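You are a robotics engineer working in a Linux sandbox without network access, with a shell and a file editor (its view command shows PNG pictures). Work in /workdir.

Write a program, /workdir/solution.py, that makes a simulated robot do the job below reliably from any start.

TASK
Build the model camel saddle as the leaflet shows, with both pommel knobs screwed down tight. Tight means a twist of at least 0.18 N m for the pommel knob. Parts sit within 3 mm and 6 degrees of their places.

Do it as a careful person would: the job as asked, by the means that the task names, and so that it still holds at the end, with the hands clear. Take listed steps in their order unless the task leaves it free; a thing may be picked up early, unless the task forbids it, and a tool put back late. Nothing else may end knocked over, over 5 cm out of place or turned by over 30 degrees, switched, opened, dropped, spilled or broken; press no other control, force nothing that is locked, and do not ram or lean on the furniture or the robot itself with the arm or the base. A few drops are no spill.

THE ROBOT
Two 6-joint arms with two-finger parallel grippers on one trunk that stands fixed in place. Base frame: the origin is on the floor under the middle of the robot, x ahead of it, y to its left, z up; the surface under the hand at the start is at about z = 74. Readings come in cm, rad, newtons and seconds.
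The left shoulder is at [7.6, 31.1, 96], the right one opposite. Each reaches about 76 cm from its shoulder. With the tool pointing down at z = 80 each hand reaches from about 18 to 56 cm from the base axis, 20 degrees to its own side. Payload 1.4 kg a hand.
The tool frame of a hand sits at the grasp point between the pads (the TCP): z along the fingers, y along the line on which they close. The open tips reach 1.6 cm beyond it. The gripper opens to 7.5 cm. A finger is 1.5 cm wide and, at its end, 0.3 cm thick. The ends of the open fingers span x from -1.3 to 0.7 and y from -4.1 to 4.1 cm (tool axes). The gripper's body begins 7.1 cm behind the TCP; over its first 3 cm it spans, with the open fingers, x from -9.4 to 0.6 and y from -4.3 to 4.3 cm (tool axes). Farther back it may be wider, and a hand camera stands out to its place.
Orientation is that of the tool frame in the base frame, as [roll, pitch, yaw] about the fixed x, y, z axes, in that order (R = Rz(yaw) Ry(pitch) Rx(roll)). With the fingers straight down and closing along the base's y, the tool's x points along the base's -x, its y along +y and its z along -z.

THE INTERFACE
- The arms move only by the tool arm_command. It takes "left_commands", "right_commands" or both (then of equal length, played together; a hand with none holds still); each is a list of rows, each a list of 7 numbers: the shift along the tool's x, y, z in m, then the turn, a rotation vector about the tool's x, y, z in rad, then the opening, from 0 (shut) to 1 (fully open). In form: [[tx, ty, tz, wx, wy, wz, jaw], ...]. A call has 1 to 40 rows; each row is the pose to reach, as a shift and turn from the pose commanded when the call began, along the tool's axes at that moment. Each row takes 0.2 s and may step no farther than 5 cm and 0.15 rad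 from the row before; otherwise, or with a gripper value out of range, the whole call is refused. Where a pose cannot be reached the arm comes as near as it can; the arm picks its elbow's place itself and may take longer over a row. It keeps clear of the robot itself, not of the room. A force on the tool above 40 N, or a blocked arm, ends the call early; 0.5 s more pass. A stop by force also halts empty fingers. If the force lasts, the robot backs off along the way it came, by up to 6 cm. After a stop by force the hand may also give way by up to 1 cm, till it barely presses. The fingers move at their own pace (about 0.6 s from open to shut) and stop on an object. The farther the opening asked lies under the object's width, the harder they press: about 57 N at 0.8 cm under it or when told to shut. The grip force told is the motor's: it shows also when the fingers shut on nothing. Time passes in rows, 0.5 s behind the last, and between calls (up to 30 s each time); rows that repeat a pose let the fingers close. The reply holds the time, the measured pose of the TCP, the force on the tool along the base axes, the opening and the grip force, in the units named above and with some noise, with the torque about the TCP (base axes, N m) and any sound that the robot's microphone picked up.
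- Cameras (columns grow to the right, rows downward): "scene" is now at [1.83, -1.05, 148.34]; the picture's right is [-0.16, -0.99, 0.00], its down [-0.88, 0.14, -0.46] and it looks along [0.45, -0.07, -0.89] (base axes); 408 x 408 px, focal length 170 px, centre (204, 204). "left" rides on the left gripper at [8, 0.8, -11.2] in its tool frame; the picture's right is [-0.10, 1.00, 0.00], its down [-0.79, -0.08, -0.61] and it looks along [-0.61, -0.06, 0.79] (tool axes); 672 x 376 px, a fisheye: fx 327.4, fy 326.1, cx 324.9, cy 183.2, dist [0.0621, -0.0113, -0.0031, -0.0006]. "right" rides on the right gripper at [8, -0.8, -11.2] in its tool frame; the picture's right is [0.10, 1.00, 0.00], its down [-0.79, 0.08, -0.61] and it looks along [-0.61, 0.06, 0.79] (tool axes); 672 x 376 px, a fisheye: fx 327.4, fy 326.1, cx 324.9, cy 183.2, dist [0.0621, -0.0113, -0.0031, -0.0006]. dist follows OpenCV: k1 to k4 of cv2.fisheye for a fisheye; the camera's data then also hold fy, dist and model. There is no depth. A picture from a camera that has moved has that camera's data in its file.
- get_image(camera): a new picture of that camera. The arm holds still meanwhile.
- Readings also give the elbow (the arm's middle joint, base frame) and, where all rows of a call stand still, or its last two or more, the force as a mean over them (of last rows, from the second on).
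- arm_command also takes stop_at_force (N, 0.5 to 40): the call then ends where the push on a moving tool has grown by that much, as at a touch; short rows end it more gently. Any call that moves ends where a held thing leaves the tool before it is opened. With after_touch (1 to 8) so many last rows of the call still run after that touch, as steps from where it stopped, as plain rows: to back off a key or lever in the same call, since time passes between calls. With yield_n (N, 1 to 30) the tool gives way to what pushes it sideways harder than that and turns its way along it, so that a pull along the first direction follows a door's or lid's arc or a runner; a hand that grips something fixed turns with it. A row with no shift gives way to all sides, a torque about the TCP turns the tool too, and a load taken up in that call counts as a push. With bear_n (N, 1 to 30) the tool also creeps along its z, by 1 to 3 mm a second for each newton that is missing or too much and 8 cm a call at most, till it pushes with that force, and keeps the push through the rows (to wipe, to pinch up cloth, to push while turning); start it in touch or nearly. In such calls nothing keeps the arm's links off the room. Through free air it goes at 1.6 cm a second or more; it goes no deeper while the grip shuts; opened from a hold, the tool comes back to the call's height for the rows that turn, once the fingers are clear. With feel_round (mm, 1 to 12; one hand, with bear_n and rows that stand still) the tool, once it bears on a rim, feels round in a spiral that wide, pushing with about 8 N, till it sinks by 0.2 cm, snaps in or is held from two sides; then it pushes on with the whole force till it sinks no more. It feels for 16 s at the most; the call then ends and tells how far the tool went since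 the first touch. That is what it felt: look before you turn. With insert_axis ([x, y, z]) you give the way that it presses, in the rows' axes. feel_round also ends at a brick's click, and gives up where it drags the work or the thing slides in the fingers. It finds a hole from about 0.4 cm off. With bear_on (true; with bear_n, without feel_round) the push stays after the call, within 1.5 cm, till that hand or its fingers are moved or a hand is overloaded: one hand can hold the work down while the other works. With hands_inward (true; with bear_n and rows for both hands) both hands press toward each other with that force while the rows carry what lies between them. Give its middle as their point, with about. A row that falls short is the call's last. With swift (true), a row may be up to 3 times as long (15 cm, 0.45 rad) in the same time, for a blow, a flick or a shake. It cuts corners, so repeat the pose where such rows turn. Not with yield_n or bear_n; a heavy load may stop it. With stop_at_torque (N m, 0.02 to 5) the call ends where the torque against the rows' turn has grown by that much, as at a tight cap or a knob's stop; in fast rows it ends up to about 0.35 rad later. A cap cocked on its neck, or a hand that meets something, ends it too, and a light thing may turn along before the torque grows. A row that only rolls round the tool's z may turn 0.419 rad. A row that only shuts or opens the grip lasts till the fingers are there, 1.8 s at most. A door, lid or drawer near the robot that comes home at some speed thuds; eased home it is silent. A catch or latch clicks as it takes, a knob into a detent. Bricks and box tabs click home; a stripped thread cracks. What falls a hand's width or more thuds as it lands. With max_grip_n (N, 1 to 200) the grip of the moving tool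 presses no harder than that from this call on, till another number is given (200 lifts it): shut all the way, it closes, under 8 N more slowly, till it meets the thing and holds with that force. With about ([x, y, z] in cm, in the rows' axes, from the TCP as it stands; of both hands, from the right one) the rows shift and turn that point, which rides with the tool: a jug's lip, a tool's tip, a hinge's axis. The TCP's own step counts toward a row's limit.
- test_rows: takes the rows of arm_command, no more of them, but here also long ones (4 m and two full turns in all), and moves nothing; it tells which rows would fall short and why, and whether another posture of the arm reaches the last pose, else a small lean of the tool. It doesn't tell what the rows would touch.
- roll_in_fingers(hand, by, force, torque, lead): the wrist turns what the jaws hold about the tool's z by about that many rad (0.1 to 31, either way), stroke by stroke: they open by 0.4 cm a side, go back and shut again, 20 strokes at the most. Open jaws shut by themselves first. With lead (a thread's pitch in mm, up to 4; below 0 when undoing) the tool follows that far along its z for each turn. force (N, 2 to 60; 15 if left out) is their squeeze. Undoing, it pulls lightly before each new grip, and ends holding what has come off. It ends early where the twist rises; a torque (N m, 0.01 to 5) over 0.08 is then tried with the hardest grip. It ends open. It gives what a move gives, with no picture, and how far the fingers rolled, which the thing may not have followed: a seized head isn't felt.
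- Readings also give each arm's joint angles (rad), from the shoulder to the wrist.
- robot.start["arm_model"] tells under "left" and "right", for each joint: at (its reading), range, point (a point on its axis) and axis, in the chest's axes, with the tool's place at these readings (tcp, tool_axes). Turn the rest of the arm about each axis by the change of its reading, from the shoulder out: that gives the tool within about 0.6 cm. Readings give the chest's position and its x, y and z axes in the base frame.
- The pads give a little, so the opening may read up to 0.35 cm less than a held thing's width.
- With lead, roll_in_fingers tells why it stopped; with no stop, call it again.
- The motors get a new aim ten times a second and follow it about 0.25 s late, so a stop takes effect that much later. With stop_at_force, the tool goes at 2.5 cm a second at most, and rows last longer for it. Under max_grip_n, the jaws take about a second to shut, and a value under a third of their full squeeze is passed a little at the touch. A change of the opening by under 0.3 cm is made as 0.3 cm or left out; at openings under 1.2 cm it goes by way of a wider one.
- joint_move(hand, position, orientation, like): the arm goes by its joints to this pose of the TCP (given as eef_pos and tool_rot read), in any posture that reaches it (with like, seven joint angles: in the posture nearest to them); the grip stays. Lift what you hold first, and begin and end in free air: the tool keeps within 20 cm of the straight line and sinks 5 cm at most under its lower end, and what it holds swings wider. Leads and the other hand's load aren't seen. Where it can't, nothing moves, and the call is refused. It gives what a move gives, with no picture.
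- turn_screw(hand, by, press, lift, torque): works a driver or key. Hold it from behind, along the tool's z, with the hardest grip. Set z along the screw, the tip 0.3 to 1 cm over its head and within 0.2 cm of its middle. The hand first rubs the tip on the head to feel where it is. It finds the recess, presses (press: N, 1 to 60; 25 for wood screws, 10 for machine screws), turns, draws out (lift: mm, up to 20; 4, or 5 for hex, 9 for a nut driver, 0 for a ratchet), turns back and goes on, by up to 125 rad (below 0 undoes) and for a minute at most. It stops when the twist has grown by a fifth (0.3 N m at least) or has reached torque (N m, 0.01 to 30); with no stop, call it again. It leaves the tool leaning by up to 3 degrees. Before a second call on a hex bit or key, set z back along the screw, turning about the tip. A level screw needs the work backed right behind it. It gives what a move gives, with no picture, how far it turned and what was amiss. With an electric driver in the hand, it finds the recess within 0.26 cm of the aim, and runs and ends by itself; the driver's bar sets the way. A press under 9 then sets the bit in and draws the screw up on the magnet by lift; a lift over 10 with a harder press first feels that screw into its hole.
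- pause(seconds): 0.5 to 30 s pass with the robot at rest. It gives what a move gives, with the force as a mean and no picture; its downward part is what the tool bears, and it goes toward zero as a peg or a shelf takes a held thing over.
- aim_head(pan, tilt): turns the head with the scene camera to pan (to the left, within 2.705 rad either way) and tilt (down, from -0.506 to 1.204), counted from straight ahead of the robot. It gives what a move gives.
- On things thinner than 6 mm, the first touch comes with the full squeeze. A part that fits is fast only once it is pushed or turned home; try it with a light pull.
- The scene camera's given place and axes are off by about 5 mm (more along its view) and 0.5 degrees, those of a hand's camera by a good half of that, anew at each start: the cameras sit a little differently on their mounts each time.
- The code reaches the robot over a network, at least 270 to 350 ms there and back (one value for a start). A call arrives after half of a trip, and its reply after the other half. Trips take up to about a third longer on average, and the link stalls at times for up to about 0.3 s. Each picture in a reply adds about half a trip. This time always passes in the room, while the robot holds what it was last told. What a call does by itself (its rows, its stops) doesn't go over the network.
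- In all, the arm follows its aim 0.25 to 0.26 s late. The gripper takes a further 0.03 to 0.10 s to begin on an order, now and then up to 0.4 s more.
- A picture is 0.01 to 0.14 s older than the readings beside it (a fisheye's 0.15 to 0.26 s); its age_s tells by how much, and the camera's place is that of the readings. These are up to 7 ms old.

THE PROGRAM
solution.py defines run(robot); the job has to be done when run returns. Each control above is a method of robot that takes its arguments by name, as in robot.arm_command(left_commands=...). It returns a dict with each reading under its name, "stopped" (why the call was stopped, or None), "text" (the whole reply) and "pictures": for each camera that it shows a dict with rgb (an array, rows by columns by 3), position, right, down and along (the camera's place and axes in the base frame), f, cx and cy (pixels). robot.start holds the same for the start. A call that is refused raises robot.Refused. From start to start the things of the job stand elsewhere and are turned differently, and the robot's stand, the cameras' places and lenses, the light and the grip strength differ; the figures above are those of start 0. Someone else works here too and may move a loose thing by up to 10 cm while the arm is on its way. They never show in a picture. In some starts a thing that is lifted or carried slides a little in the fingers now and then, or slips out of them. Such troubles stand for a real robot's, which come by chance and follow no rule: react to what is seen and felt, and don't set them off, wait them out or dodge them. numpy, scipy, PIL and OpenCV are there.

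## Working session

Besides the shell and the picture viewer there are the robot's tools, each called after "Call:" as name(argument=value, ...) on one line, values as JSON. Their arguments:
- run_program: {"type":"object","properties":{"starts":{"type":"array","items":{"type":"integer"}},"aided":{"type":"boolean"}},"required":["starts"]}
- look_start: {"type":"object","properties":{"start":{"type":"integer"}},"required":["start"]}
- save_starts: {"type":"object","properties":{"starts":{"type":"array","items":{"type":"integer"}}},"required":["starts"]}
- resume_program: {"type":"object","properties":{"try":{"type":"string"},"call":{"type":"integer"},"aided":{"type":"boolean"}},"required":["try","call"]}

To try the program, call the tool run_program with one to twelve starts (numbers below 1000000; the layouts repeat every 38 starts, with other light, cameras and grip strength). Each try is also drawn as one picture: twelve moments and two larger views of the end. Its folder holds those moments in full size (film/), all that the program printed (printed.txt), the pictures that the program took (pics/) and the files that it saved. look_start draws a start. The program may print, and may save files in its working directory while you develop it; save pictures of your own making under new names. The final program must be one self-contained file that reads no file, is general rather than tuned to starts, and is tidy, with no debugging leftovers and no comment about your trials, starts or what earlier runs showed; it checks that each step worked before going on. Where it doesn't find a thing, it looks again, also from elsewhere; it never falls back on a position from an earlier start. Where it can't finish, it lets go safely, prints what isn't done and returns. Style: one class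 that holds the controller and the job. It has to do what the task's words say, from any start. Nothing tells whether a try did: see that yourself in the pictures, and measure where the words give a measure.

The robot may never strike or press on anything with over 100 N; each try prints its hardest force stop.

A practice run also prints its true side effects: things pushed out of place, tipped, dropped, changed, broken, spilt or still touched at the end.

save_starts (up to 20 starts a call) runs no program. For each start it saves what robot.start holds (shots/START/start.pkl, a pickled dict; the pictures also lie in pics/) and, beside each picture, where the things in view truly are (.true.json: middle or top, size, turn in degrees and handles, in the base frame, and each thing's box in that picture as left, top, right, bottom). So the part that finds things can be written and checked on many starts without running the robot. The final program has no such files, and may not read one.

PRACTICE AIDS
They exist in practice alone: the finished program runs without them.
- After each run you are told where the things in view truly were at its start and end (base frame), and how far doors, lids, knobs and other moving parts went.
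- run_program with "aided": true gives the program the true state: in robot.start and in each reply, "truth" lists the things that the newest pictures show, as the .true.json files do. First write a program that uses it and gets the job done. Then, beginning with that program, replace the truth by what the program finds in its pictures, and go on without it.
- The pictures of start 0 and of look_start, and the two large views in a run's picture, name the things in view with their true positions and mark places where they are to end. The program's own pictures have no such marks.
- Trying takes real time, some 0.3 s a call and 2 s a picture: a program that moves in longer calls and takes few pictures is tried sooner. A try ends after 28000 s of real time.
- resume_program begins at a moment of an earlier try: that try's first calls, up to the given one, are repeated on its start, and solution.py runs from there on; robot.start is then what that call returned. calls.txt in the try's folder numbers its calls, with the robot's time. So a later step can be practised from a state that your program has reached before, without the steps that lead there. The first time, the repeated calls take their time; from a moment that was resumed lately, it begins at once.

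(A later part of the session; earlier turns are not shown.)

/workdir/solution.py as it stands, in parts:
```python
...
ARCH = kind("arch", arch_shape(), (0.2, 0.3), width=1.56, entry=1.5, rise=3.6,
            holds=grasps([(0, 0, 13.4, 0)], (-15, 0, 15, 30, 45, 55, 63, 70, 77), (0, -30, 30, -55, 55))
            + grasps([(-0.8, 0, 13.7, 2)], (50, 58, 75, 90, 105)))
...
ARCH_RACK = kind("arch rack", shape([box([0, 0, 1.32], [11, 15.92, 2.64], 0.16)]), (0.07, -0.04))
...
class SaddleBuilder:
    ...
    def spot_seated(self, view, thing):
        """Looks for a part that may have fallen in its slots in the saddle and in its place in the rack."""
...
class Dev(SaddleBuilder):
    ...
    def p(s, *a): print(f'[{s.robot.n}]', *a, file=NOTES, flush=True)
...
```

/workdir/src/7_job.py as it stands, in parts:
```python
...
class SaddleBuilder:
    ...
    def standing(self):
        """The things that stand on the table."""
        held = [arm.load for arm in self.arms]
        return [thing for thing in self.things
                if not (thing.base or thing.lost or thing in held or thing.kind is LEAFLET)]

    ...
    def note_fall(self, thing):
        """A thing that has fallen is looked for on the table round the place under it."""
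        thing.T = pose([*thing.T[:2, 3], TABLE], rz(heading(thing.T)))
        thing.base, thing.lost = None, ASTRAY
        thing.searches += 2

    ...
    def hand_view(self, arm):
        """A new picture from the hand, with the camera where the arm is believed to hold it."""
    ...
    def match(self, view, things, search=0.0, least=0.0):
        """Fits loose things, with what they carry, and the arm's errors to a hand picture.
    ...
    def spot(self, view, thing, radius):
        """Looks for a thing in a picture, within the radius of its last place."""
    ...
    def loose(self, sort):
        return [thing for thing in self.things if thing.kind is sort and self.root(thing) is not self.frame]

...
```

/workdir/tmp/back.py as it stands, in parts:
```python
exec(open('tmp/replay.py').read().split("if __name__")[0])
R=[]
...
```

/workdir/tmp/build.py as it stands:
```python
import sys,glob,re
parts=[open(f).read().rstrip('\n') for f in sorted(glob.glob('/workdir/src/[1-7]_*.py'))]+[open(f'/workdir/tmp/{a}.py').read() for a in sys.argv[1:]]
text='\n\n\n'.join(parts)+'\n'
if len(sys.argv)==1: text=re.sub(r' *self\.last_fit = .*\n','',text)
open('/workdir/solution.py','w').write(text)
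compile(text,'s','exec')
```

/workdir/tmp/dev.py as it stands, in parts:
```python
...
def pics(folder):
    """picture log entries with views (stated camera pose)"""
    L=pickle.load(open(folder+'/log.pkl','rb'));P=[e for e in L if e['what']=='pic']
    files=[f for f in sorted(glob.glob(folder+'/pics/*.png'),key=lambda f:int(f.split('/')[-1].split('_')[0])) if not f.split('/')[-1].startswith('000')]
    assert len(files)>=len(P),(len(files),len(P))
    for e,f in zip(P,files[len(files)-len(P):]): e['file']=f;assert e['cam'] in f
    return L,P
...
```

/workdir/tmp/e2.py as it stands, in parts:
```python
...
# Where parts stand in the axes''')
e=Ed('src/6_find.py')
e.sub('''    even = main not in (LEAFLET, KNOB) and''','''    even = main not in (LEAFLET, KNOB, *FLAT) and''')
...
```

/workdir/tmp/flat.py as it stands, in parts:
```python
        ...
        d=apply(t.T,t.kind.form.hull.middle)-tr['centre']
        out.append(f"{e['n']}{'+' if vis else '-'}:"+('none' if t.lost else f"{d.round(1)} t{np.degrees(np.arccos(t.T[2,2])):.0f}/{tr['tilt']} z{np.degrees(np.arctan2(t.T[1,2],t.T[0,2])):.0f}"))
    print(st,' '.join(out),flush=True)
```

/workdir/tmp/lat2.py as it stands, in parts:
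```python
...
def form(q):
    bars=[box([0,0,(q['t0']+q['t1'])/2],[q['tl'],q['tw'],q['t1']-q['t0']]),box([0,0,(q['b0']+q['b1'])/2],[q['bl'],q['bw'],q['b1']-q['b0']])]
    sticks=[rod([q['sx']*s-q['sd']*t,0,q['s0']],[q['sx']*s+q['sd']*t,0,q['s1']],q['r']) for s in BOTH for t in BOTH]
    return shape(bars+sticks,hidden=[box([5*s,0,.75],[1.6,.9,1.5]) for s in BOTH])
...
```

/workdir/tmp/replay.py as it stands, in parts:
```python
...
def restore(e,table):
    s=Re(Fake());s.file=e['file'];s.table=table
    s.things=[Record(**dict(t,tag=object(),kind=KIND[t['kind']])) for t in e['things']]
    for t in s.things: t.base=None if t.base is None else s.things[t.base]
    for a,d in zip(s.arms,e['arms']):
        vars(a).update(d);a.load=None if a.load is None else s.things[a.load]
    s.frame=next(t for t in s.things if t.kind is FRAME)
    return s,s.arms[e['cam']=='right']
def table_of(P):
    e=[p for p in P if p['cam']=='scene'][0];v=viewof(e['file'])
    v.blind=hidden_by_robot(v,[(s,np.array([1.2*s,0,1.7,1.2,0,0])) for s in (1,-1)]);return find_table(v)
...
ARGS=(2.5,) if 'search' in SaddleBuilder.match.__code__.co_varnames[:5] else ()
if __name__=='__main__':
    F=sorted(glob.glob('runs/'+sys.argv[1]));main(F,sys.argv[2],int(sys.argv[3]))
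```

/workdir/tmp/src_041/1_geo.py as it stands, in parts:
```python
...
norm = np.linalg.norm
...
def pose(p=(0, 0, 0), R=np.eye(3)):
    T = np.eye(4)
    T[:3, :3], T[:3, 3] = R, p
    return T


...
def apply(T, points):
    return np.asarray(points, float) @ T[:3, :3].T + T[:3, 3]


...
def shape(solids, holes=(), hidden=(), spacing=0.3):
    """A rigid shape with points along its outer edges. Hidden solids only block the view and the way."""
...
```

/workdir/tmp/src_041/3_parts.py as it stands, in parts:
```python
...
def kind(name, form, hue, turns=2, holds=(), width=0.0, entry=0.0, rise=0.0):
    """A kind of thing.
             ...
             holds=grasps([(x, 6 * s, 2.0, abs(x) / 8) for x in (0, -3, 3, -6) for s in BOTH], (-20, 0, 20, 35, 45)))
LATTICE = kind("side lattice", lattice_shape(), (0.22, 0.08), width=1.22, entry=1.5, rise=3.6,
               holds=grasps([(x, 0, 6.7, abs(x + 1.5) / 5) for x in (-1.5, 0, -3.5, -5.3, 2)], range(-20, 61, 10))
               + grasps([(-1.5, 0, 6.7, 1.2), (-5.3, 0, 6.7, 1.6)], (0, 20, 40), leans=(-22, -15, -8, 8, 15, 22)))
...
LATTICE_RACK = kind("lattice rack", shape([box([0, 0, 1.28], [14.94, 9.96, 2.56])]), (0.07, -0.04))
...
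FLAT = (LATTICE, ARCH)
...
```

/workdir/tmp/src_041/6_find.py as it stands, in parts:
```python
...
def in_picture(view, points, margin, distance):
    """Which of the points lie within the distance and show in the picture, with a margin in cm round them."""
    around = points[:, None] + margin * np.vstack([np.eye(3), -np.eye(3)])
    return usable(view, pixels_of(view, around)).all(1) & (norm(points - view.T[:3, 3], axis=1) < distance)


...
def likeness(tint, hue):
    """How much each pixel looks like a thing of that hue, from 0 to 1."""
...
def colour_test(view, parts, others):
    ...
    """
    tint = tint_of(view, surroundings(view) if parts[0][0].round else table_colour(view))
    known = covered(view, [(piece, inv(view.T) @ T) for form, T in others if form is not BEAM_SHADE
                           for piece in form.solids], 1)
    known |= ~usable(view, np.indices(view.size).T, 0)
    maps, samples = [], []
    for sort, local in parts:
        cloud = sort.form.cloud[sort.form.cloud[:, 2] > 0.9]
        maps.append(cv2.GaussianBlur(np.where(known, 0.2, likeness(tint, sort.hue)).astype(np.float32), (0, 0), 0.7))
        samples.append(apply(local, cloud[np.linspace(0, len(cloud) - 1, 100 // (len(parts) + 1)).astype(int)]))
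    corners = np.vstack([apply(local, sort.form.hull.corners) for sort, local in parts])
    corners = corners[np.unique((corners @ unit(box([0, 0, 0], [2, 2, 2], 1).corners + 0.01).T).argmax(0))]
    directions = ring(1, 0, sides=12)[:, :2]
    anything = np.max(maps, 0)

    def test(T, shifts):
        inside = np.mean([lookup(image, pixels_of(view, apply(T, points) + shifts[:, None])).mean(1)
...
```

View /workdir/pics/a663.png

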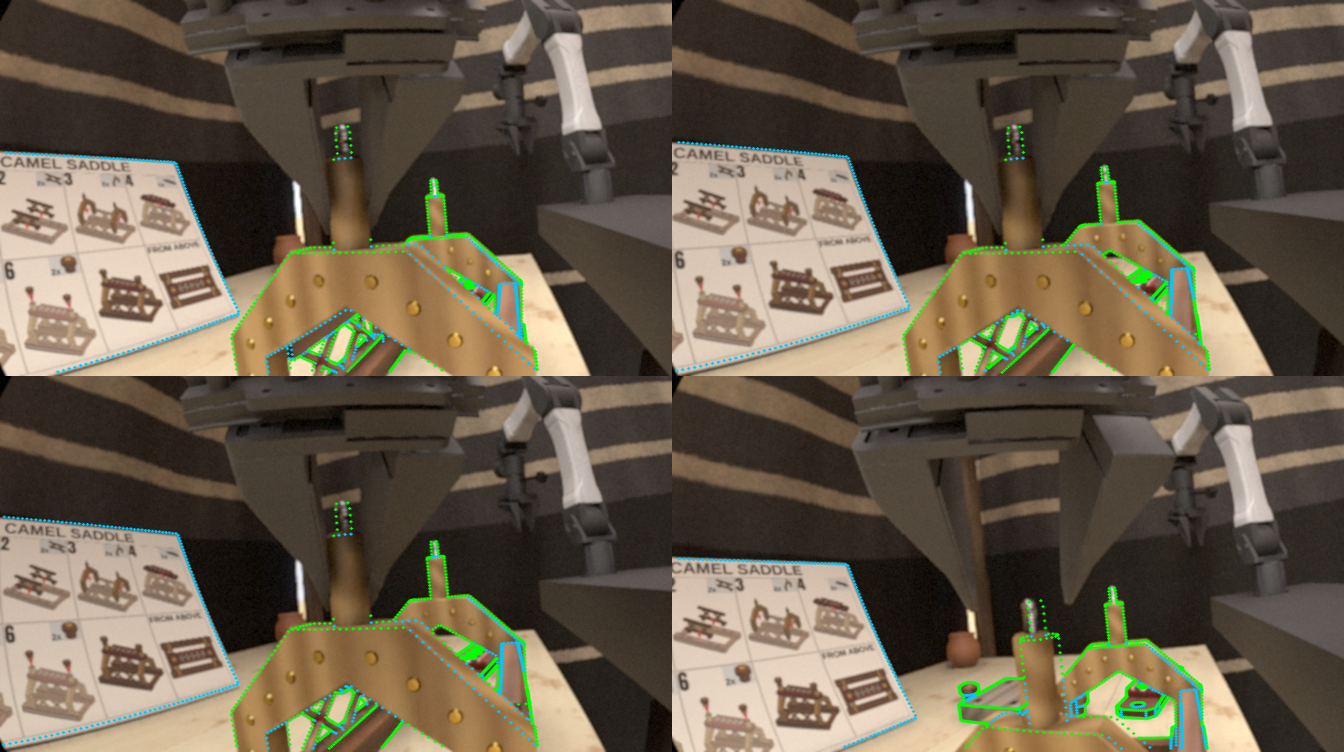

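```bash
cd /workdir && cat > tmp/flat3.py <<'EOF'
exec(open('tmp/replay.py').read().split("if __name__")[0])
mode=sys.argv[1]
src=open('src/6_find.py').read()
if 'r' in mode:
    src=src.replace("likeness(tint, sort.hue)).astype","(np.clip((tint[1]-%s)*8,0,1) if len(parts)==1 and sort in FLAT else likeness(tint, sort.hue))).astype"%sys.argv[2])
    exec(src)
if 't' in mode: LATTICE.form=shape(LATTICE.form.solids)
for run,st,n0,n1 in (('041',649,76,101),('041',649,125,145),('041',656,93,113),('041',656,215,235),('041',668,94,115),('040',642,176,180)):
    L,P=pics(f'runs/{run}_start{st}');tab=table_of(P);out=[]
    for e in P:
        if not n0<e['n']<n1: continue
        s,arm=restore(e,tab)
        c=[t for t in s.loose(LATTICE) if (not t.base or st==642) and t is not arm.load]
        tr=[t for t in e['truth'] or [] if t['name']=='side lattice' and t['tilt']>10]
        if st==649 and n0>100: tr=[t for t in tr if t['centre'][0]>50];c=sorted(c,key=lambda t:-t.T[0,3])
        if not c or not tr: continue
        t=c[0];tr=min(tr,key=lambda q:norm(q['centre']-t.T[:3,3]));t.T=pose(tr['centre']);s.note_fall(t);t.searches+=1
        t.home=next(o for o in s.things if o.kind is LATTICE_RACK)
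        v=s.hand_view(arm);s.match(v,s.standing(),6);s.spot(v,t,14)
        vis=in_picture(v,np.array([tr['centre']]),3,60)[0]
        d=apply(t.T,t.kind.form.hull.middle)-tr['centre']
        out.append(f"{e['n']}{'+' if vis else '-'}:"+('none' if t.lost else f"{norm(d):.1f} t{np.degrees(np.arccos(t.T[2,2])):.0f}/{tr['tilt']} z{np.degrees(np.arctan2(t.T[1,2],t.T[0,2])):.0f}"))
    print(st,' '.join(out),flush=True)
EOF
(timeout 280 python3 tmp/flat3.py h > tmp/f1.txt 2>&1 & timeout 280 python3 tmp/flat3.py r 0.14 > tmp/f2.txt 2>&1; wait); cat tmp/f1.txt; echo; cat tmp/f2.txt;(timeout 280 python3 tmp/flat3.py rt 0.14 > tmp/f1.txt 2>&1 & timeout 280 python3 tmp/flat3.py rt 0.18 > tmp/f2.txt 2>&1; wait); echo; cat tmp/f1.txt; echo; cat tmp/f2.txt
```

```text
649 77-:none 80+:0.6 t91/90 z9 86+:none 89+:0.6 t90/90 z10 92+:none 94+:none 97-:none
649 126-:none 132+:2.2 t121/122 z10 135+:none 138+:none
656 94-:none 100+:0.8 t88/90 z1 103+:0.7 t89/90 z1 106+:0.7 t88/90 z1 112+:1.3 t90/90 z-178
656 217+:6.4 t28/90 z-171 221+:6.5 t14/90 z-161 223+:6.5 t14/90 z-162 227+:5.6 t17/90 z106 229+:6.6 t18/90 z107
668 95+:none 98+:none 103+:4.2 t115/87 z11 106+:none 109+:none
642 177-:0.3 t15/15 z92 179-:0.3 t15/15 z91

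649 77-:none 80+:1.0 t93/90 z8 86+:4.9 t23/90 z-162 89+:0.6 t90/90 z10 92+:none 94+:none 97-:none
649 126-:none 132+:2.2 t121/122 z10 135+:none 138+:none
656 94-:none 100+:6.6 t31/90 z-170 103+:0.7 t89/90 z1 106+:7.8 t33/90 z-179 112+:1.3 t90/90 z-178
656 217+:6.4 t28/90 z-171 221+:6.4 t14/90 z-164 223+:6.5 t14/90 z-162 227+:none 229+:none
668 95+:none 98+:none 103+:none 106+:none 109+:none
642 177-:0.3 t15/15 z92 179-:0.3 t15/15 z91

649 77-:none 80+:4.8 t33/90 z177 86+:5.0 t23/90 z-165 89+:1.0 t99/90 z9 92+:0.5 t92/90 z10 94+:0.6 t91/90 z10 97-:5.2 t6/90 z126
649 126-:none 132+:none 135+:none 138+:none
656 94-:none 100+:6.5 t31/90 z-170 103+:8.3 t34/90 z-167 106+:7.8 t33/90 z-179 112+:1.4 t91/90 z-178
656 217+:6.4 t28/90 z-171 221+:6.5 t14/90 z-163 223+:6.5 t14/90 z-162 227+:none 229+:none
668 95+:none 98+:none 103+:none 106+:none 109+:none
642 177-:0.3 t15/15 z92 179-:0.3 t15/15 z91

649 77-:none 80+:4.8 t33/90 z177 86+:5.0 t23/90 z-165 89+:none 92+:none 94+:none 97-:5.2 t6/90 z126
649 126-:none 132+:none 135+:none 138+:none
656 94-:none 100+:6.5 t31/90 z-170 103+:0.7 t89/90 z1 106+:7.8 t33/90 z-179 112+:none
656 217+:none 221+:none 223+:none 227+:none 229+:none
668 95+:none 98+:none 103+:none 106+:none 109+:none
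642 177-:none 179-:none
```

```bash
cd /workdir && cat tmp/simall.sh; timeout 560 bash tmp/simall.sh "range(0,38,3)" 5 simfall 2>&1 | tail -16 | cut -c1-200
```

```text
export OMP_NUM_THREADS=1 OPENBLAS_NUM_THREADS=1
python3 tmp/${3:-sim}.py "list($1)[::2]" $2 > tmp/o1.txt 2>&1 &
python3 tmp/${3:-sim}.py "list($1)[1::2]" $2 > tmp/o2.txt 2>&1; wait; sort -s -n tmp/o1.txt tmp/o2.txt | grep -v "^   *[~^a-z]"
0 11s | 180@38,-17 >Kl-52(34,-16,90)c11.5 >Kr90(36,-14,173)c6.6 >Kr53(28,20,135)c2.7 | 180@61,-29 >Kr-52(36,-14,0)c9.5 >Kl-41(40,36,0)c7.5 | 90@57,34 !no_arm_can_bring_the_collar@stand_up<g FAIL | 90@
3 13s | 72@37,-30 >Kr90(36,-30,90)c6.6 >Kl-20(24,28,0) | 180@35,-39 >Kr-52(36,-42,180)c8.9 >Kr53(48,-36,68)c3.0 | 90@41,34 >Cl-37(24,36,45)c5.7 | 90@31,32 >Cl53(48,44,22)c3.6
6 19s | 180@27,-1 >Kl-52(24,26,180)c9.0 >Kl53(36,-8,68)c2.9 | 90@21,5 >Kr53(32,20,68)c3.0 | 90@28,47 >Cl-52(28,34,90)c15.5 >Cl53(28,-12,113)c3.6 | 90@21,12 >Cl72(24,13,90)c8.1 >Cl53(36,8,135)c3.5
9 12s | 180@45,4 >Kr-52(52,-30,0)c9.3 >Kr53(40,0,158)c3.8 | 180@52,-24 >Kr-52(32,-10,0)c10.6 >Kr58(36,32,112)c5.1 | 90@30,37 >Cl65(28,34,90)c11.5 >Cl53(36,-16,113)c3.6 | 90@34,45 >Cl58(36,-8,135)c4.6
12 13s | 72@65,-24 >Kr-20(28,-8,45)c4.4 | 180@54,-15 >Kr-52(28,-22,180)c9.0 >Kr53(48,-36,158)c2.9 | 90@23,27 >Cl72(24,30,90)c7.6 >Cl53(24,-32,90)c3.6 | 90@25,21 !no_arm_can_bring_the_collar@stand_up<g
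15 11s | 72@21,-3 >Kr46(40,-40,157)c2.8 | 180@30,-39 >Kr-52(28,-42,180)c9.0 >Kr-35(28,-40,90)c5.1 | 90@19,26 !no_arm_can_bring_the_collar@stand_up<g FAIL | 90@52,23 >Cl90(24,38,90)c8.4 >Cl53(44,44,22)
18 12s | 180@55,-27 >Kr-52(40,-30,90)c8.9 >Kr72(36,2,90)c5.3 >Kl-20(36,24,0) | 180@68,3 >Kl-52(32,46,180)c9.1 VIEW7 >Kl53(40,-0,180)c3.0 | 90@29,22 !no_arm_can_bring_the_collar@stand_up<g FAIL | 90@40
21 12s | 90@56,-26 >Kr53(52,-28,0)c3.1 | 90@47,-22 >Kr90(52,-18,90)c7.8 >Kr-20(24,-20,22) VIEW0 | 90@22,8 >Cl-52(24,46,90)c14.9 >Cl53(44,36,0)c3.7 | 90@23,28 !no_arm_can_bring_the_collar@stand_up<g FA
24 12s | 90@52,-5 !no_arm_can_bring_the_knob@stand_up<g FAIL | 72@50,-24 >Kr72(32,-30,90)c5.2 >Kl-20(28,12,135) | 90@19,14 >Cl72(24,30,90)c7.9 >Cl58(52,44,135)c4.3 | 90@37,52 >Cl65(52,34,90)c12.9 >Cl5
27 7s | 72@59,10 >Kl-35(24,40,45)c2.7 | 180@33,-2 >Kr-52(28,-10,180)c8.9 >Kr-37(24,-12,135)c5.4 | 90@34,49 !no_arm_can_bring_the_collar@stand_up<g FAIL | 90@20,49 !no_arm_can_bring_the_collar@stand_up
30 11s | 180@71,-6 !no_arm_can_bring_the_knob@stand_up<g FAIL | 72@47,-32 >Kr-35(24,-4,0)c2.9 | 90@38,40 >Cl-37(24,32,0)c5.5 | 90@26,1 >Cl72(24,22,90)c7.7 >Cl53(40,-4,135)c3.5
33 8s | 90@54,-34 >Kr65(24,-14,90)c9.5 >Kl-20(24,12,135) | 72@72,-28 !no_arm_can_bring_the_knob@stand_up<g FAIL | 90@34,33 >Cl-37(24,40,22)c5.8 | 90@20,24 >Cl53(28,-24,113)c3.5
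36 8s | 180@70,-27 >Kr-52(40,-30,180)c8.9 >Kl-35(28,20,22)c5.0 | 90@65,-11 !no_arm_can_bring_the_knob@stand_up<g FAIL | 90@28,12 >Cl-52(28,14,90)c15.8 >Cl53(36,4,135)c3.5 | 90@24,38 !no_arm_can_bring_
```

```bash
cd /workdir && cat > tmp/back2.py <<'EOF'
exec(open('tmp/replay.py').read().split("if __name__")[0])
for d,ns,kind_ in (('040_start642',(177,179),LATTICE),('041_start650',(256,),ARCH),('041_start657',(75,162),LATTICE),('041_start662',(159,),ARCH)):
    L,P=pics('runs/'+d);tab=table_of(P)
    for n in ns:
        e=[p for p in P if p['n']==n][0];s,arm=restore(e,tab)
        c=s.loose(kind_);t=next((t for t in c if not t.base),c[0])
        t.home=next(o for o in s.things if o.kind is (LATTICE_RACK if kind_ is LATTICE else ARCH_RACK));s.note_fall(t);t.searches+=1
        v=s.hand_view(arm);s.match(v,s.standing(),2.5);s.spot_seated(v,t)
        print(d,n,t.lost,t.base and t.base.kind.name)
EOF
python3 tmp/back2.py; python3 tmp/build.py; awk 'length>120' solution.py | wc -l; grep -c "^class " solution.py; grep -n last_fit solution.py; python3 -m pyflakes solution.py 2>&1 | head
```

```text
040_start642 177 14.0 None
040_start642 179 14.0 None
041_start650 256 0.0 arch rack
041_start657 75 0.0 lattice rack
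041_start657 162 0.0 lattice rack
041_start662 159 0.0 arch rack
0
1
python3.13: No module named pyflakes
```

Call:
run_program(starts=[673,674,675,676,677,678,679,680,681,682,683,684])

```text
start 673: the program ran to its end; ended at 2079 s after 1030 calls; force stops 0; side effects: none; picture: runs/042_start673/film.png
truly, at the start (base frame, cm): saddle frame middle [36.3, 22.5, 75.2], turned -33.0 degrees; saddle arch middle [47.0, 51.3, 83.3], turned -52.0 degrees; side lattice middle [46.8, -4.6, 78.7], turned -72.0 degrees; pommel collar middle [19.5, 48.3, 75.5], turned -77.0 degrees; saddle arch middle [50.9, 46.3, 83.3], turned -52.0 degrees; side lattice middle [52.5, -2.8, 78.7], turned -72.0 degrees; pommel collar middle [35.0, 49.8, 75.5], turned -132.0 degrees; saddle seat middle [37.7, -22.7, 75.3], turned 3.0 degrees; pommel knob middle [33.2, -2.5, 75.5], turned 179.0 degrees; pommel knob middle [57.1, 10.5, 75.5], turned 105.0 degrees; arch rack middle [48.9, 48.8, 75.3], turned -52.0 degrees; lattice rack middle [49.7, -3.7, 75.3], turned -72.0 degrees
truly, at the end (base frame, cm): saddle frame middle [36.3, 22.4, 75.2], turned -33.0 degrees; saddle arch middle [43.7, 17.6, 83.1], turned -33.0 degrees; side lattice middle [33.1, 17.3, 78.6], turned -33.0 degrees; pommel collar middle [28.9, 27.2, 88.9], turned -112.0 degrees; saddle arch middle [28.9, 27.2, 83.2], turned 146.0 degrees; side lattice middle [39.6, 27.4, 78.6], turned -33.0 degrees; pommel collar middle [43.7, 17.7, 88.9], turned 170.0 degrees; saddle seat middle [36.3, 22.5, 87.5], turned -33.0 degrees; pommel knob middle [43.7, 17.6, 91.9], turned -53.0 degrees; pommel knob middle [28.9, 27.2, 91.9], turned -45.0 degrees; arch rack middle [48.9, 48.8, 75.3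], turned -52.0 degrees
trouble: the arm was stopped: stopped in row 9 (left hand): the held thing left the tool; the commanded pose is now the measured one
The saddle is built and both knobs are tight.

start 674: the program ran to its end; ended at 1830 s after 882 calls; force stops 0; side effects: none; picture: runs/042_start674/film.png
truly, at the start (base frame, cm): saddle frame middle [48.6, 20.2, 75.2], turned 27.0 degrees; saddle arch middle [51.5, 46.4, 83.3], turned -102.0 degrees; side lattice middle [52.1, -8.6, 78.7], turned -57.0 degrees; pommel collar middle [51.0, 54.7, 75.5], turned -146.0 degrees; saddle arch middle [50.2, 40.2, 83.3], turned -102.0 degrees; side lattice middle [57.2, -5.3, 78.7], turned -57.0 degrees; pommel collar middle [25.6, 27.4, 75.5], turned 176.0 degrees; saddle seat middle [40.5, -9.4, 75.3], turned -86.0 degrees; pommel knob middle [32.8, -15.4, 75.5], turned 50.0 degrees; pommel knob middle [41.2, -28.5, 75.5], turned 36.0 degrees; arch rack middle [50.9, 43.3, 75.3], turned -102.0 degrees
truly, at the end (base frame, cm): saddle frame middle [35.5, 20.7, 75.2], turned 41.0 degrees; saddle arch middle [29.0, 14.9, 83.2], turned -139.0 degrees; side lattice middle [39.6, 16.2, 78.6], turned 42.0 degrees; saddle arch middle [42.1, 26.5, 83.1], turned -139.0 degrees; side lattice middle [31.6, 25.2, 78.6], turned 41.0 degrees; pommel collar middle [29.0, 14.8, 88.9], turned 170.0 degrees; saddle seat middle [35.5, 20.7, 87.5], turned 42.0 degrees; pommel knob middle [42.1, 26.5, 91.9], turned 93.0 degrees; pommel knob middle [29.0, 14.9, 91.9], turned -146.0 degrees; arch rack middle [50.8, 43.3, 75.3], turned -102.0 degrees
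The saddle is built and both knobs are tight.

start 675: the program ran to its end; ended at 1853 s after 901 calls; force stops 0; side effects: none; picture: runs/042_start675/film.png
truly, at the start (base frame, cm): saddle frame middle [36.2, 8.1, 75.2], turned 91.0 degrees; saddle arch middle [41.5, 36.4, 83.3], turned -73.0 degrees; side lattice middle [40.8, -16.5, 78.7], turned -121.0 degrees; pommel collar middle [27.3, 38.3, 75.5], turned -146.0 degrees; saddle arch middle [43.3, 30.3, 83.3], turned -73.0 degrees; side lattice middle [46.0, -19.6, 78.7], turned -121.0 degrees; pommel collar middle [50.8, 3.2, 75.5], turned 103.0 degrees; saddle seat middle [25.9, -17.6, 75.3], turned 119.0 degrees; pommel knob middle [37.5, -41.1, 75.5], turned 103.0 degrees; pommel knob middle [59.1, -33.4, 75.5], turned 75.0 degrees; lattice rack middle [43.4, -18.1, 75.3], turned -121.0 degrees; arch rack middle [42.4, 33.4, 75.3], turned -73.0 degrees; leaflet middle [68.9, 3.4, 87.3], turned -85.0 degrees
truly, at the end (base frame, cm): saddle frame middle [28.7, 8.9, 75.2], turned 89.0 degrees; saddle arch middle [29.0, 17.7, 83.2], turned -92.0 degrees; side lattice middle [22.8, 9.0, 78.6], turned -91.0 degrees; pommel collar middle [29.0, 17.7, 88.9], turned 102.0 degrees; saddle arch middle [28.5, 0.1, 83.2], turned -91.0 degrees; side lattice middle [34.7, 8.7, 78.6], turned -91.0 degrees; saddle seat middle [28.8, 8.9, 87.5], turned 88.0 degrees; pommel knob middle [28.5, 0.1, 91.9], turned -89.0 degrees; pommel knob middle [29.0, 17.7, 91.9], turned -123.0 degrees; arch rack middle [42.4, 33.4, 75.3], turned -73.0 degrees
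trouble: the frame is not where it was
The saddle is built and both knobs are tight.

start 676: the program ran to its end; ended at 1923 s after 924 calls; force stops 0; side effects: none; picture: runs/042_start676/film.png
truly, at the start (base frame, cm): saddle frame middle [45.2, 17.3, 75.2], turned 74.0 degrees; saddle arch middle [48.7, 42.8, 83.3], turned -82.0 degrees; side lattice middle [48.3, -15.4, 78.7], turned -85.0 degrees; pommel collar middle [27.1, 2.1, 75.5], turned 120.0 degrees; saddle arch middle [49.5, 36.5, 83.3], turned -82.0 degrees; side lattice middle [54.3, -14.9, 78.7], turned -85.0 degrees; pommel collar middle [36.8, 39.5, 75.5], turned -92.0 degrees; saddle seat middle [28.7, -30.2, 75.3], turned -83.0 degrees; pommel knob middle [46.4, -30.9, 75.5], turned 148.0 degrees; arch rack middle [49.1, 39.7, 75.3], turned -82.0 degrees; lattice rack middle [51.3, -15.1, 75.3], turned -85.0 degrees; leaflet middle [72.0, 20.4, 87.3], turned -86.0 degrees
truly, at the end (base frame, cm): saddle frame middle [31.2, 8.5, 75.2], turned 86.0 degrees; saddle arch middle [31.8, 17.3, 83.2], turned -95.0 degrees; side lattice middle [25.2, 8.9, 78.6], turned -94.0 degrees; pommel collar middle [31.7, 17.3, 88.9], turned 70.0 degrees; saddle arch middle [30.5, -0.2, 83.2], turned -94.0 degrees; side lattice middle [37.2, 8.0, 78.6], turned -94.0 degrees; pommel collar middle [30.6, -0.2, 88.9], turned 152.0 degrees; saddle seat middle [31.2, 8.5, 87.5], turned 86.0 degrees; pommel knob middle [30.5, -0.2, 91.9], turned -67.0 degrees; pommel knob middle [31.8, 17.3, 91.9], turned 150.0 degrees; arch rack middle [49.1, 39.7, 75.3], turned -82.0 degrees
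The saddle is built and both knobs are tight.

start 677: the program ran to its end; ended at 1975 s after 965 calls; force stops 0; side effects: none; picture: runs/042_start677/film.png
truly, at the start (base frame, cm): saddle frame middle [51.6, 8.5, 75.2], turned 1.0 degrees; saddle arch middle [41.0, 32.2, 83.3], turned -85.0 degrees; side lattice middle [58.3, -21.3, 78.7], turned -113.0 degrees; pommel collar middle [64.0, 29.8, 75.5], turned -158.0 degrees; saddle arch middle [41.6, 25.8, 83.3], turned -85.0 degrees; side lattice middle [63.8, -23.6, 78.7], turned -113.0 degrees; pommel collar middle [29.5, 7.6, 75.5], turned 115.0 degrees; saddle seat middle [37.0, -34.8, 75.3], turned -59.0 degrees; pommel knob middle [41.4, -5.0, 75.5], turned 157.0 degrees; pommel knob middle [36.0, -20.3, 75.5], turned 78.0 degrees; arch rack middle [41.3, 29.0, 75.3], turned -85.0 degrees; lattice rack middle [61.0, -22.4, 75.3], turned -113.0 degrees
truly, at the end (base frame, cm): saddle frame middle [37.1, 2.0, 75.2], turned -87.0 degrees; saddle arch middle [37.5, -6.7, 83.2], turned 93.0 degrees; side lattice middle [31.1, 1.8, 78.6], turned -87.0 degrees; pommel collar middle [37.5, -6.7, 88.9], turned 111.0 degrees; saddle arch middle [36.7, 10.8, 83.2], turned -87.0 degrees; side lattice middle [43.1, 2.3, 78.6], turned -88.0 degrees; pommel collar middle [36.7, 10.8, 88.9], turned -134.0 degrees; saddle seat middle [37.1, 2.0, 87.5], turned 93.0 degrees; pommel knob middle [36.7, 10.8, 91.9], turned -109.0 degrees; pommel knob middle [37.5, -6.7, 91.9], turned -170.0 degrees
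The saddle is built and both knobs are tight.

start 678: the program ran to its end; ended at 1941 s after 964 calls; force stops 0; side effects: none; picture: runs/042_start678/film.png
truly, at the start (base frame, cm): saddle frame middle [48.4, 6.2, 75.2], turned 0.0 degrees; saddle arch middle [53.3, 30.0, 83.3], turned -96.0 degrees; side lattice middle [59.5, -17.0, 78.7], turned -85.0 degrees; pommel collar middle [35.2, 18.2, 75.5], turned -51.0 degrees; saddle arch middle [52.6, 23.7, 83.3], turned -96.0 degrees; side lattice middle [65.5, -16.5, 78.7], turned -85.0 degrees; pommel collar middle [52.5, 48.8, 75.5], turned -62.0 degrees; saddle seat middle [49.4, -21.6, 75.3], turned -88.0 degrees; pommel knob middle [38.2, -5.3, 75.5], turned 91.0 degrees; pommel knob middle [42.5, -11.1, 75.5], turned 21.0 degrees
truly, at the end (base frame, cm): saddle frame middle [33.7, 12.2, 75.2], turned -90.0 degrees; saddle arch middle [33.6, 20.9, 83.2], turned -90.0 degrees; side lattice middle [27.8, 12.1, 78.6], turned 90.0 degrees; pommel collar middle [33.6, 20.9, 88.9], turned -96.0 degrees; saddle arch middle [33.8, 3.4, 83.2], turned -90.0 degrees; side lattice middle [39.7, 12.2, 78.6], turned -90.0 degrees; pommel collar middle [33.8, 3.4, 88.9], turned -152.0 degrees; saddle seat middle [33.7, 12.2, 87.5], turned -90.0 degrees; pommel knob middle [33.8, 3.4, 91.9], turned 130.0 degrees; pommel knob middle [33.6, 20.9, 91.9], turned 128.0 degrees
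The saddle is built and both knobs are tight.

start 679: the program ran to its end; ended at 1943 s after 928 calls; force stops 0; side effects: none; picture: runs/042_start679/film.png
truly, at the start (base frame, cm): saddle frame middle [46.4, 6.9, 75.2], turned -23.0 degrees; saddle arch middle [49.0, 36.9, 83.3], turned -115.0 degrees; side lattice middle [50.9, -20.6, 78.7], turned -98.0 degrees; pommel collar middle [21.9, 23.3, 75.5], turned 1.0 degrees; saddle arch middle [46.4, 31.1, 83.3], turned -115.0 degrees; side lattice middle [56.8, -21.4, 78.7], turned -98.0 degrees; pommel collar middle [33.2, 31.7, 75.5], turned 173.0 degrees; saddle seat middle [39.4, -20.0, 75.3], turned 78.0 degrees; pommel knob middle [71.5, -29.0, 75.5], turned -150.0 degrees; pommel knob middle [55.9, -34.1, 75.5], turned 85.0 degrees; arch rack middle [47.7, 34.0, 75.3], turned -115.0 degrees; lattice rack middle [53.9, -21.0, 75.3], turned -98.0 degrees
truly, at the end (base frame, cm): saddle frame middle [28.7, 2.2, 75.2], turned -91.0 degrees; saddle arch middle [28.8, 11.0, 83.2], turned 89.0 degrees; side lattice middle [22.7, 2.3, 78.6], turned -91.0 degrees; pommel collar middle [28.5, -6.6, 88.9], turned -1.0 degrees; saddle arch middle [28.5, -6.5, 83.2], turned 89.0 degrees; side lattice middle [34.7, 2.1, 78.6], turned -91.0 degrees; pommel collar middle [28.8, 11.0, 88.9], turned 79.0 degrees; saddle seat middle [28.6, 2.2, 87.5], turned 89.0 degrees; pommel knob middle [28.8, 10.9, 91.9], turned 13.0 degrees; pommel knob middle [28.5, -6.5, 91.9], turned -21.0 degrees
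The saddle is built and both knobs are tight.

start 680: the program ran to its end; ended at 1942 s after 951 calls; force stops 0; side effects: none; picture: runs/042_start680/film.png
truly, at the start (base frame, cm): saddle frame middle [45.7, 12.2, 75.2], turned -118.0 degrees; saddle arch middle [40.0, 38.2, 83.3], turned -93.0 degrees; side lattice middle [36.2, -15.3, 78.7], turned -88.0 degrees; pommel collar middle [47.1, 48.4, 75.5], turned -90.0 degrees; saddle arch middle [39.6, 31.8, 83.3], turned -93.0 degrees; side lattice middle [42.2, -15.0, 78.7], turned -88.0 degrees; pommel collar middle [26.0, 7.8, 75.5], turned 158.0 degrees; saddle seat middle [23.3, -16.2, 75.3], turned -102.0 degrees; pommel knob middle [60.7, -21.8, 75.5], turned 101.0 degrees; pommel knob middle [49.7, -27.3, 75.5], turned -93.0 degrees; lattice rack middle [39.2, -15.2, 75.3], turned -88.0 degrees; arch rack middle [39.8, 35.0, 75.3], turned -93.0 degrees
truly, at the end (base frame, cm): saddle frame middle [28.6, 11.0, 75.2], turned 89.0 degrees; saddle arch middle [28.5, 2.3, 83.2], turned 89.0 degrees; side lattice middle [22.7, 11.2, 78.6], turned -91.0 degrees; pommel collar middle [28.7, 19.8, 88.9], turned -158.0 degrees; saddle arch middle [28.7, 19.8, 83.2], turned 89.0 degrees; side lattice middle [34.6, 11.0, 78.6], turned -91.0 degrees; saddle seat middle [28.6, 11.0, 87.5], turned -91.0 degrees; pommel knob middle [28.7, 19.8, 91.9], turned -85.0 degrees; pommel knob middle [28.5, 2.3, 91.9], turned -5.0 degrees; arch rack middle [39.8, 35.0, 75.3], turned -93.0 degrees
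trouble: the arm was stopped: a pose is out of reach
trouble: the arm was stopped: a pose is out of reach
trouble: the knob is not where it was
The saddle is built and both knobs are tight.

start 681: the program ran to its end; ended at 1847 s after 914 calls; force stops 0; side effects: none; picture: runs/042_start681/film.png
truly, at the start (base frame, cm): saddle frame middle [29.9, 18.2, 75.2], turned 53.0 degrees; saddle arch middle [41.4, 46.5, 83.3], turned -69.0 degrees; side lattice middle [47.1, -8.6, 78.7], turned -72.0 degrees; pommel collar middle [24.6, 37.1, 75.5], turned -172.0 degrees; saddle arch middle [43.7, 40.6, 83.3], turned -69.0 degrees; side lattice middle [52.8, -6.7, 78.7], turned -72.0 degrees; pommel collar middle [47.6, 17.7, 75.5], turned 178.0 degrees; saddle seat middle [27.3, -13.6, 75.3], turned -94.0 degrees; pommel knob middle [45.8, -32.0, 75.5], turned 19.0 degrees; pommel knob middle [57.1, -21.9, 75.5], turned 153.0 degrees; arch rack middle [42.6, 43.5, 75.3], turned -69.0 degrees; lattice rack middle [50.0, -7.7, 75.3], turned -72.0 degrees
truly, at the end (base frame, cm): saddle frame middle [30.0, 18.3, 75.2], turned 52.0 degrees; saddle arch middle [35.4, 25.1, 83.1], turned -128.0 degrees; side lattice middle [25.2, 21.9, 78.6], turned -128.0 degrees; pommel collar middle [24.5, 11.3, 88.9], turned 15.0 degrees; saddle arch middle [24.6, 11.4, 83.2], turned -128.0 degrees; side lattice middle [34.7, 14.6, 78.6], turned 52.0 degrees; pommel collar middle [35.4, 25.1, 88.9], turned -133.0 degrees; saddle seat middle [30.0, 18.2, 87.5], turned 52.0 degrees; pommel knob middle [24.6, 11.4, 91.9], turned 163.0 degrees; pommel knob middle [35.4, 25.1, 91.9], turned -139.0 degrees; arch rack middle [42.5, 43.5, 75.3],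 turned -69.0 degrees
The saddle is built and both knobs are tight.

start 682: the program ran to its end; ended at 1456 s after 751 calls; force stops 0; side effects: none; picture: runs/042_start682/film.png
truly, at the start (base frame, cm): saddle frame middle [50.3, 9.3, 75.2], turned -87.0 degrees; saddle arch middle [40.5, 33.5, 83.3], turned -94.0 degrees; side lattice middle [47.5, -14.2, 78.7], turned -94.0 degrees; pommel collar middle [23.0, 38.2, 75.5], turned 8.0 degrees; saddle arch middle [40.1, 27.1, 83.3], turned -94.0 degrees; side lattice middle [53.5, -14.6, 78.7], turned -94.0 degrees; pommel collar middle [26.2, 12.0, 75.5], turned -45.0 degrees; saddle seat middle [31.2, -24.7, 75.3], turned 59.0 degrees; pommel knob middle [66.5, -10.3, 75.5], turned -159.0 degrees; pommel knob middle [69.7, -27.3, 75.5], turned -40.0 degrees; arch rack middle [40.3, 30.3, 75.3], turned -94.0 degrees; lattice rack middle [50.5, -14.4, 75.3], turned -94.0 degrees
truly, at the end (base frame, cm): saddle frame middle [37.1, 8.5, 75.2], turned -105.0 degrees; saddle arch middle [39.5, 17.0, 83.2], turned 75.0 degrees; side lattice middle [31.3, 10.1, 78.6], turned -105.0 degrees; pommel collar middle [39.4, 17.0, 88.9], turned -164.0 degrees; saddle arch middle [34.8, 0.1, 83.2], turned -105.0 degrees; side lattice middle [42.9, 6.9, 78.6], turned -105.0 degrees; pommel collar middle [34.8, 0.1, 88.9], turned -34.0 degrees; saddle seat middle [37.1, 8.5, 87.6], turned 75.0 degrees; pommel knob middle [66.5, -10.3, 75.5], turned -159.0 degrees; pommel knob middle [34.8, 0.1, 92.3], turned -36.0 degrees; arch rack middle [40.3, 30.3, 75.3], turned -94.0 degrees
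trouble: the frame is not where it was
trouble: the arm was stopped: a pose is out of reach
trouble: the arm was stopped: a pose is out of reach
trouble: the arm was stopped: a pose is out of reach
trouble: the arm was stopped: a pose is out of reach
trouble: the arm was stopped: a pose is out of reach
trouble: the arm was stopped: a pose is out of reach
trouble: the arm was stopped: a pose is out of reach
trouble: the arm was stopped: a pose is out of reach
trouble: the arm was stopped: a pose is out of reach
trouble: the arm was stopped: a pose is out of reach
trouble: the arm was stopped: a pose is out of reach
not done: fit the knob, tighten the knob

start 683: the program ran to its end; ended at 1945 s after 929 calls; force stops 0; side effects: none; picture: runs/042_start683/film.png
truly, at the start (base frame, cm): saddle frame middle [41.7, 8.8, 75.2], turned -138.0 degrees; saddle arch middle [53.8, 36.0, 83.3], turned -94.0 degrees; side lattice middle [45.4, -15.4, 78.7], turned -82.0 degrees; pommel collar middle [32.3, 25.6, 75.5], turned -86.0 degrees; saddle arch middle [53.4, 29.6, 83.3], turned -94.0 degrees; side lattice middle [51.4, -14.5, 78.7], turned -82.0 degrees; pommel collar middle [32.2, 46.8, 75.5], turned 157.0 degrees; saddle seat middle [31.5, -20.5, 75.3], turned -74.0 degrees; pommel knob middle [74.5, -19.8, 75.5], turned -93.0 degrees; pommel knob middle [40.6, -30.1, 75.5], turned 97.0 degrees; arch rack middle [53.6, 32.8, 75.3], turned -94.0 degrees; lattice rack middle [48.4, -15.0, 75.3], turned -82.0 degrees
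truly, at the end (base frame, cm): saddle frame middle [28.4, 5.1, 75.2], turned 90.0 degrees; saddle arch middle [28.4, 13.9, 83.2], turned 89.0 degrees; side lattice middle [22.4, 5.2, 78.6], turned -90.0 degrees; pommel collar middle [28.4, -3.6, 88.9], turned -130.0 degrees; saddle arch middle [28.4, -3.6, 83.2], turned -90.0 degrees; side lattice middle [34.4, 5.1, 78.6], turned 90.0 degrees; pommel collar middle [28.4, 14.0, 88.9], turned 57.0 degrees; saddle seat middle [28.4, 5.2, 87.5], turned -90.0 degrees; pommel knob middle [28.4, 13.9, 91.9], turned 46.0 degrees; pommel knob middle [28.4, -3.6, 91.9], turned -107.0 degrees
The saddle is built and both knobs are tight.

start 684: the program ran to its end; ended at 1890 s after 902 calls; force stops 0; side effects: none; picture: runs/042_start684/film.png
truly, at the start (base frame, cm): saddle frame middle [40.3, 3.3, 75.2], turned 144.0 degrees; saddle arch middle [46.4, 27.6, 83.3], turned -88.0 degrees; side lattice middle [48.1, -23.7, 78.7], turned -93.0 degrees; pommel collar middle [31.1, 32.3, 75.5], turned 114.0 degrees; saddle arch middle [46.6, 21.2, 83.3], turned -88.0 degrees; side lattice middle [54.1, -24.0, 78.7], turned -93.0 degrees; pommel collar middle [58.8, 34.5, 75.5], turned 44.0 degrees; saddle seat middle [33.0, -35.6, 75.3], turned -131.0 degrees; pommel knob middle [61.1, -29.1, 75.5], turned 164.0 degrees; pommel knob middle [37.9, -17.0, 75.5], turned -143.0 degrees; lattice rack middle [51.1, -23.9, 75.3], turned -93.0 degrees; arch rack middle [46.5, 24.4, 75.3], turned -88.0 degrees
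truly, at the end (base frame, cm): saddle frame middle [28.5, 2.4, 75.2], turned 90.0 degrees; saddle arch middle [28.5, 11.2, 83.2], turned 89.0 degrees; side lattice middle [22.5, 2.4, 78.6], turned -91.0 degrees; pommel collar middle [28.5, 11.2, 88.9], turned 27.0 degrees; saddle arch middle [28.4, -6.4, 83.2], turned -90.0 degrees; side lattice middle [34.5, 2.3, 78.6], turned 90.0 degrees; pommel collar middle [28.4, -6.4, 88.9], turned -46.0 degrees; saddle seat middle [28.5, 2.5, 87.5], turned -90.0 degrees; pommel knob middle [28.5, 11.2, 91.9], turned -19.0 degrees; pommel knob middle [28.4, -6.4, 91.9], turned -18.0 degrees
The saddle is built and both knobs are tight.
```

```bash
cd /workdir && cp solution.py tmp/solution_042.py; ls runs/042_start682; grep -n -i "reach" runs/042_start682/calls.txt | head -5 | cut -c1-600; sed -n '640,700p' runs/042_start682/calls.txt | cut -c1-160 | head -5; cat src/2_arm.py
```

```text
calls.txt
film
film.png
pics
printed.txt
solution.py
640 1241.2 s arm_command
641 1243.1 s arm_command
642 1244.5 s arm_command
643 1248.5 s arm_command
644 1250.3 s pause
# ---------------------------------------------------------------- the arm

UPPER_ARM, FOREARM, CRANK, WRIST = 26.4, np.hypot(24.5, 6), np.arctan2(6, 24.5), 7.4
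HAND = np.array([4.4, 0, 16.63])
LOWEST = np.array([-2.5, -1.536, 0.035, -1.536, -1.536, -2.059])
HIGHEST = np.array([2.5, 2.059, 3.054, 1.536, 1.536, 2.059])
FULL_OPENING = 7.5


def shoulder_of(side):
    return np.array([6.0, 30.0 * side, 96.0])


def links_of(side, joints):
    """The elbow, the two wrist joints and the tool's axes."""
    swing, lift, bend, nod, tilt, roll = joints
    angles = np.array([lift, lift + bend - CRANK, lift + bend + nod])
    lengths = np.array([UPPER_ARM, FOREARM, WRIST])
    out, up = 2 + np.cumsum(lengths * np.sin(angles)), np.cumsum(lengths * np.cos(angles))
    points = shoulder_of(side) + np.array([out * np.cos(swing), out * np.sin(swing), up]).T
    return points, rz(swing) @ ry(angles[2] - np.pi) @ rx(tilt) @ rz(roll) @ DOWN


def tool_of(side, joints):
    points, R = links_of(side, joints)
    return pose(points[2] + R @ HAND, R)


def joints_of(side, T):
    """Joint angles for one or many tool poses; the elbow is straight where a pose is too far."""
    x, y, z = np.moveaxis(T[..., :3, 3] - T[..., :3, :3] @ HAND - shoulder_of(side), -1, 0)
    swing = np.arctan2(y, x)
    c, s = np.cos(swing)[..., None], np.sin(swing)[..., None]
    first, second, third = np.moveaxis(T[..., :3, :3] @ DOWN, -2, 0)
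    first, second = c * first + s * second, c * second - s * first
    lean = np.arctan2(first[..., 2], third[..., 2])
    out, up = np.hypot(x, y) - 2 + WRIST * np.sin(lean), z + WRIST * np.cos(lean)
    elbow = np.arccos(np.clip((out ** 2 + up ** 2 - UPPER_ARM ** 2 - FOREARM ** 2) / (2 * UPPER_ARM * FOREARM), -1, 1))
    lift = np.arctan2(out, up) - np.arctan2(FOREARM * np.sin(elbow), UPPER_ARM + FOREARM * np.cos(elbow))
    return np.stack([swing, lift, elbow + CRANK, lean + np.pi - lift - elbow - CRANK,
                     -np.arcsin(np.clip(second[..., 2], -1, 1)), np.arctan2(second[..., 0], second[..., 1])], -1)


def slack(joints):
    """How far the joints are from their limits and the elbow from being stretched."""
    return np.minimum(np.minimum(joints - LOWEST, HIGHEST - joints).min(-1), (joints[..., 2] - CRANK - 0.1) / 2)


def finger_shape():
    """One finger, its pad at y = 0."""
    levels = [[(x, y, z) for x in (front, back) for y in (0, thickness)] for z, front, back, thickness in
              ((1.53, 0.63, -0.61, 0.26), (-1.39, 0.82, -2.71, 0.63), (-5.0, 0.88, -5.02, 2.07))]
    form = shape([solid(levels[0] + levels[1], np.pi), solid(levels[1] + levels[2], np.pi)],
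                 hidden=[box([-4.25, 1.1, -6.05], [10.3, 2.2, 2.1])], spacing=0.15)
    form.length[form.P[:, 2] < -4.3] = 0
    return form


FINGER = finger_shape()
PALM = box([-4.2, 0, -8.6], [10.8, 9.0, 3.2])
HAND_BODY = [PALM, box([-4.4, 0, -16], [7.4, 7.4, 12]),
             solid([(x, 2.3 * s, z) for s in BOTH
                    for x, z in ((10.6, -14), (10, -11.3), (7.2, -9.4), (-1, -10), (-1, -17))])]
BEAM_FRONT, BEAM_TOP = 16.1, 85.4
BEAM = shape([box([BEAM_FRONT - 4, 0, BEAM_TOP - 3], [8, 88, 6])]
             + [rod([6, 30 * s, 85], [6, 30 * s, 99], 6.5) for s in BOTH], spacing=0.5)
BEAM_SHADE = shape([box([BEAM_FRONT - 13.5, 0, BEAM_TOP - 2.5], [30, 88, 6])], spacing=5)
HAND_MARKS = np.array([[x, y * s, z] for s in BOTH for x, y, z in
                       ((10.4, 2.3, -11.5), (0.9, 5.95, -5), (0.9, 5.95, -7.1), (-9.4, 5.95, -6), (0.65, 4, 1.5))])


def finger_poses(width):
    return [pose([0, s * width / 2, 0], np.diag([1, s, 1])) for s in BOTH]


def hand_solids(width, load=()):
    """The planes and corners of the hand's solids in the tool's axes; `load` lists the held (shape, pose)."""
    parts = [(piece, T) for piece in FINGER.solids for T in finger_poses(width)]
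    parts += [(piece, np.eye(4)) for piece in HAND_BODY] + [(form.hull, T) for form, T in load]
    corners = [apply(T, piece.corners) for piece, T in parts]
    boxes = np.array([(points.min(0), points.max(0)) for points in corners])
    return Record(planes=[piece.planes @ inv(T) for piece, T in parts], corners=np.vstack(corners),
                  boxes=boxes, low=boxes[:, 0].min(0), high=boxes[:, 1].max(0))


def within(points, low, high):
    """The columns of `points` that lie between the bounds."""
    return points[:, ((points > low[:, None]) & (points < high[:, None])).all(0)]


def clearance(links, tool, hand, cloud, enough):
    """The arm's distance from the cloud and from the table, up to `enough`."""
    R, tip = tool[:3, :3], tool[:3, 3]
    room = min(enough, (hand.corners @ R[2]).min() + tip[2] - TABLE + 0.3)
    local = within(R.T @ cloud.T - (tip @ R)[:, None], hand.low - room, hand.high + room)
    for planes, (low, high) in zip(hand.planes, hand.boxes):
        near = within(local, low - room, high + room)
        if near.size:
            room = min(room, (planes[:, :3] @ near + planes[:, 3:]).max(0).min())
    high = cloud[cloud[:, 2] > links[:, 2].min() - 5 - room]
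    for a, b, radius in ((links[0], links[1], 5.0), (links[1], links[2], 4.2)):
        if len(high):
            along = np.clip((high - a) @ (b - a) / ((b - a) @ (b - a)), 0, 1)
            room = min(room, norm(high - a - along[:, None] * (b - a), axis=1).min() - radius)
    return room


def arm_cloud(side, joints, hand):
    """Points on an arm and its hand, for the other arm to keep away from."""
    links, R = links_of(side, joints)
    spine = np.vstack([np.linspace(links[0], links[1], 9), links[2]])
    skin = (spine[:, None] + 4.5 * np.vstack([np.eye(3), -np.eye(3)])).reshape(-1, 3)
    return np.vstack([skin] + [apply(tool_of(side, joints), np.stack(np.meshgrid(*np.linspace(low, high, 4).T), -1))
                               .reshape(-1, 3) for low, high in hand.boxes])


def joint_path(side, corners, step, turn_step):
    """Joint angles along the straight ways between the corners, in steps of limited length and turn."""
    path = []
    for a, b in zip(corners, corners[1:]):
        poses = [tool_of(side, joints) for joints in np.linspace(a, b, 6)]
        gaps = np.array([gap(A, B) for A, B in zip(poses, poses[1:])]).max(0) * 5
        path += list(np.linspace(a, b, int(max(gaps[0] / step, gaps[1] / turn_step)) + 2)[1:])
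    return path
```

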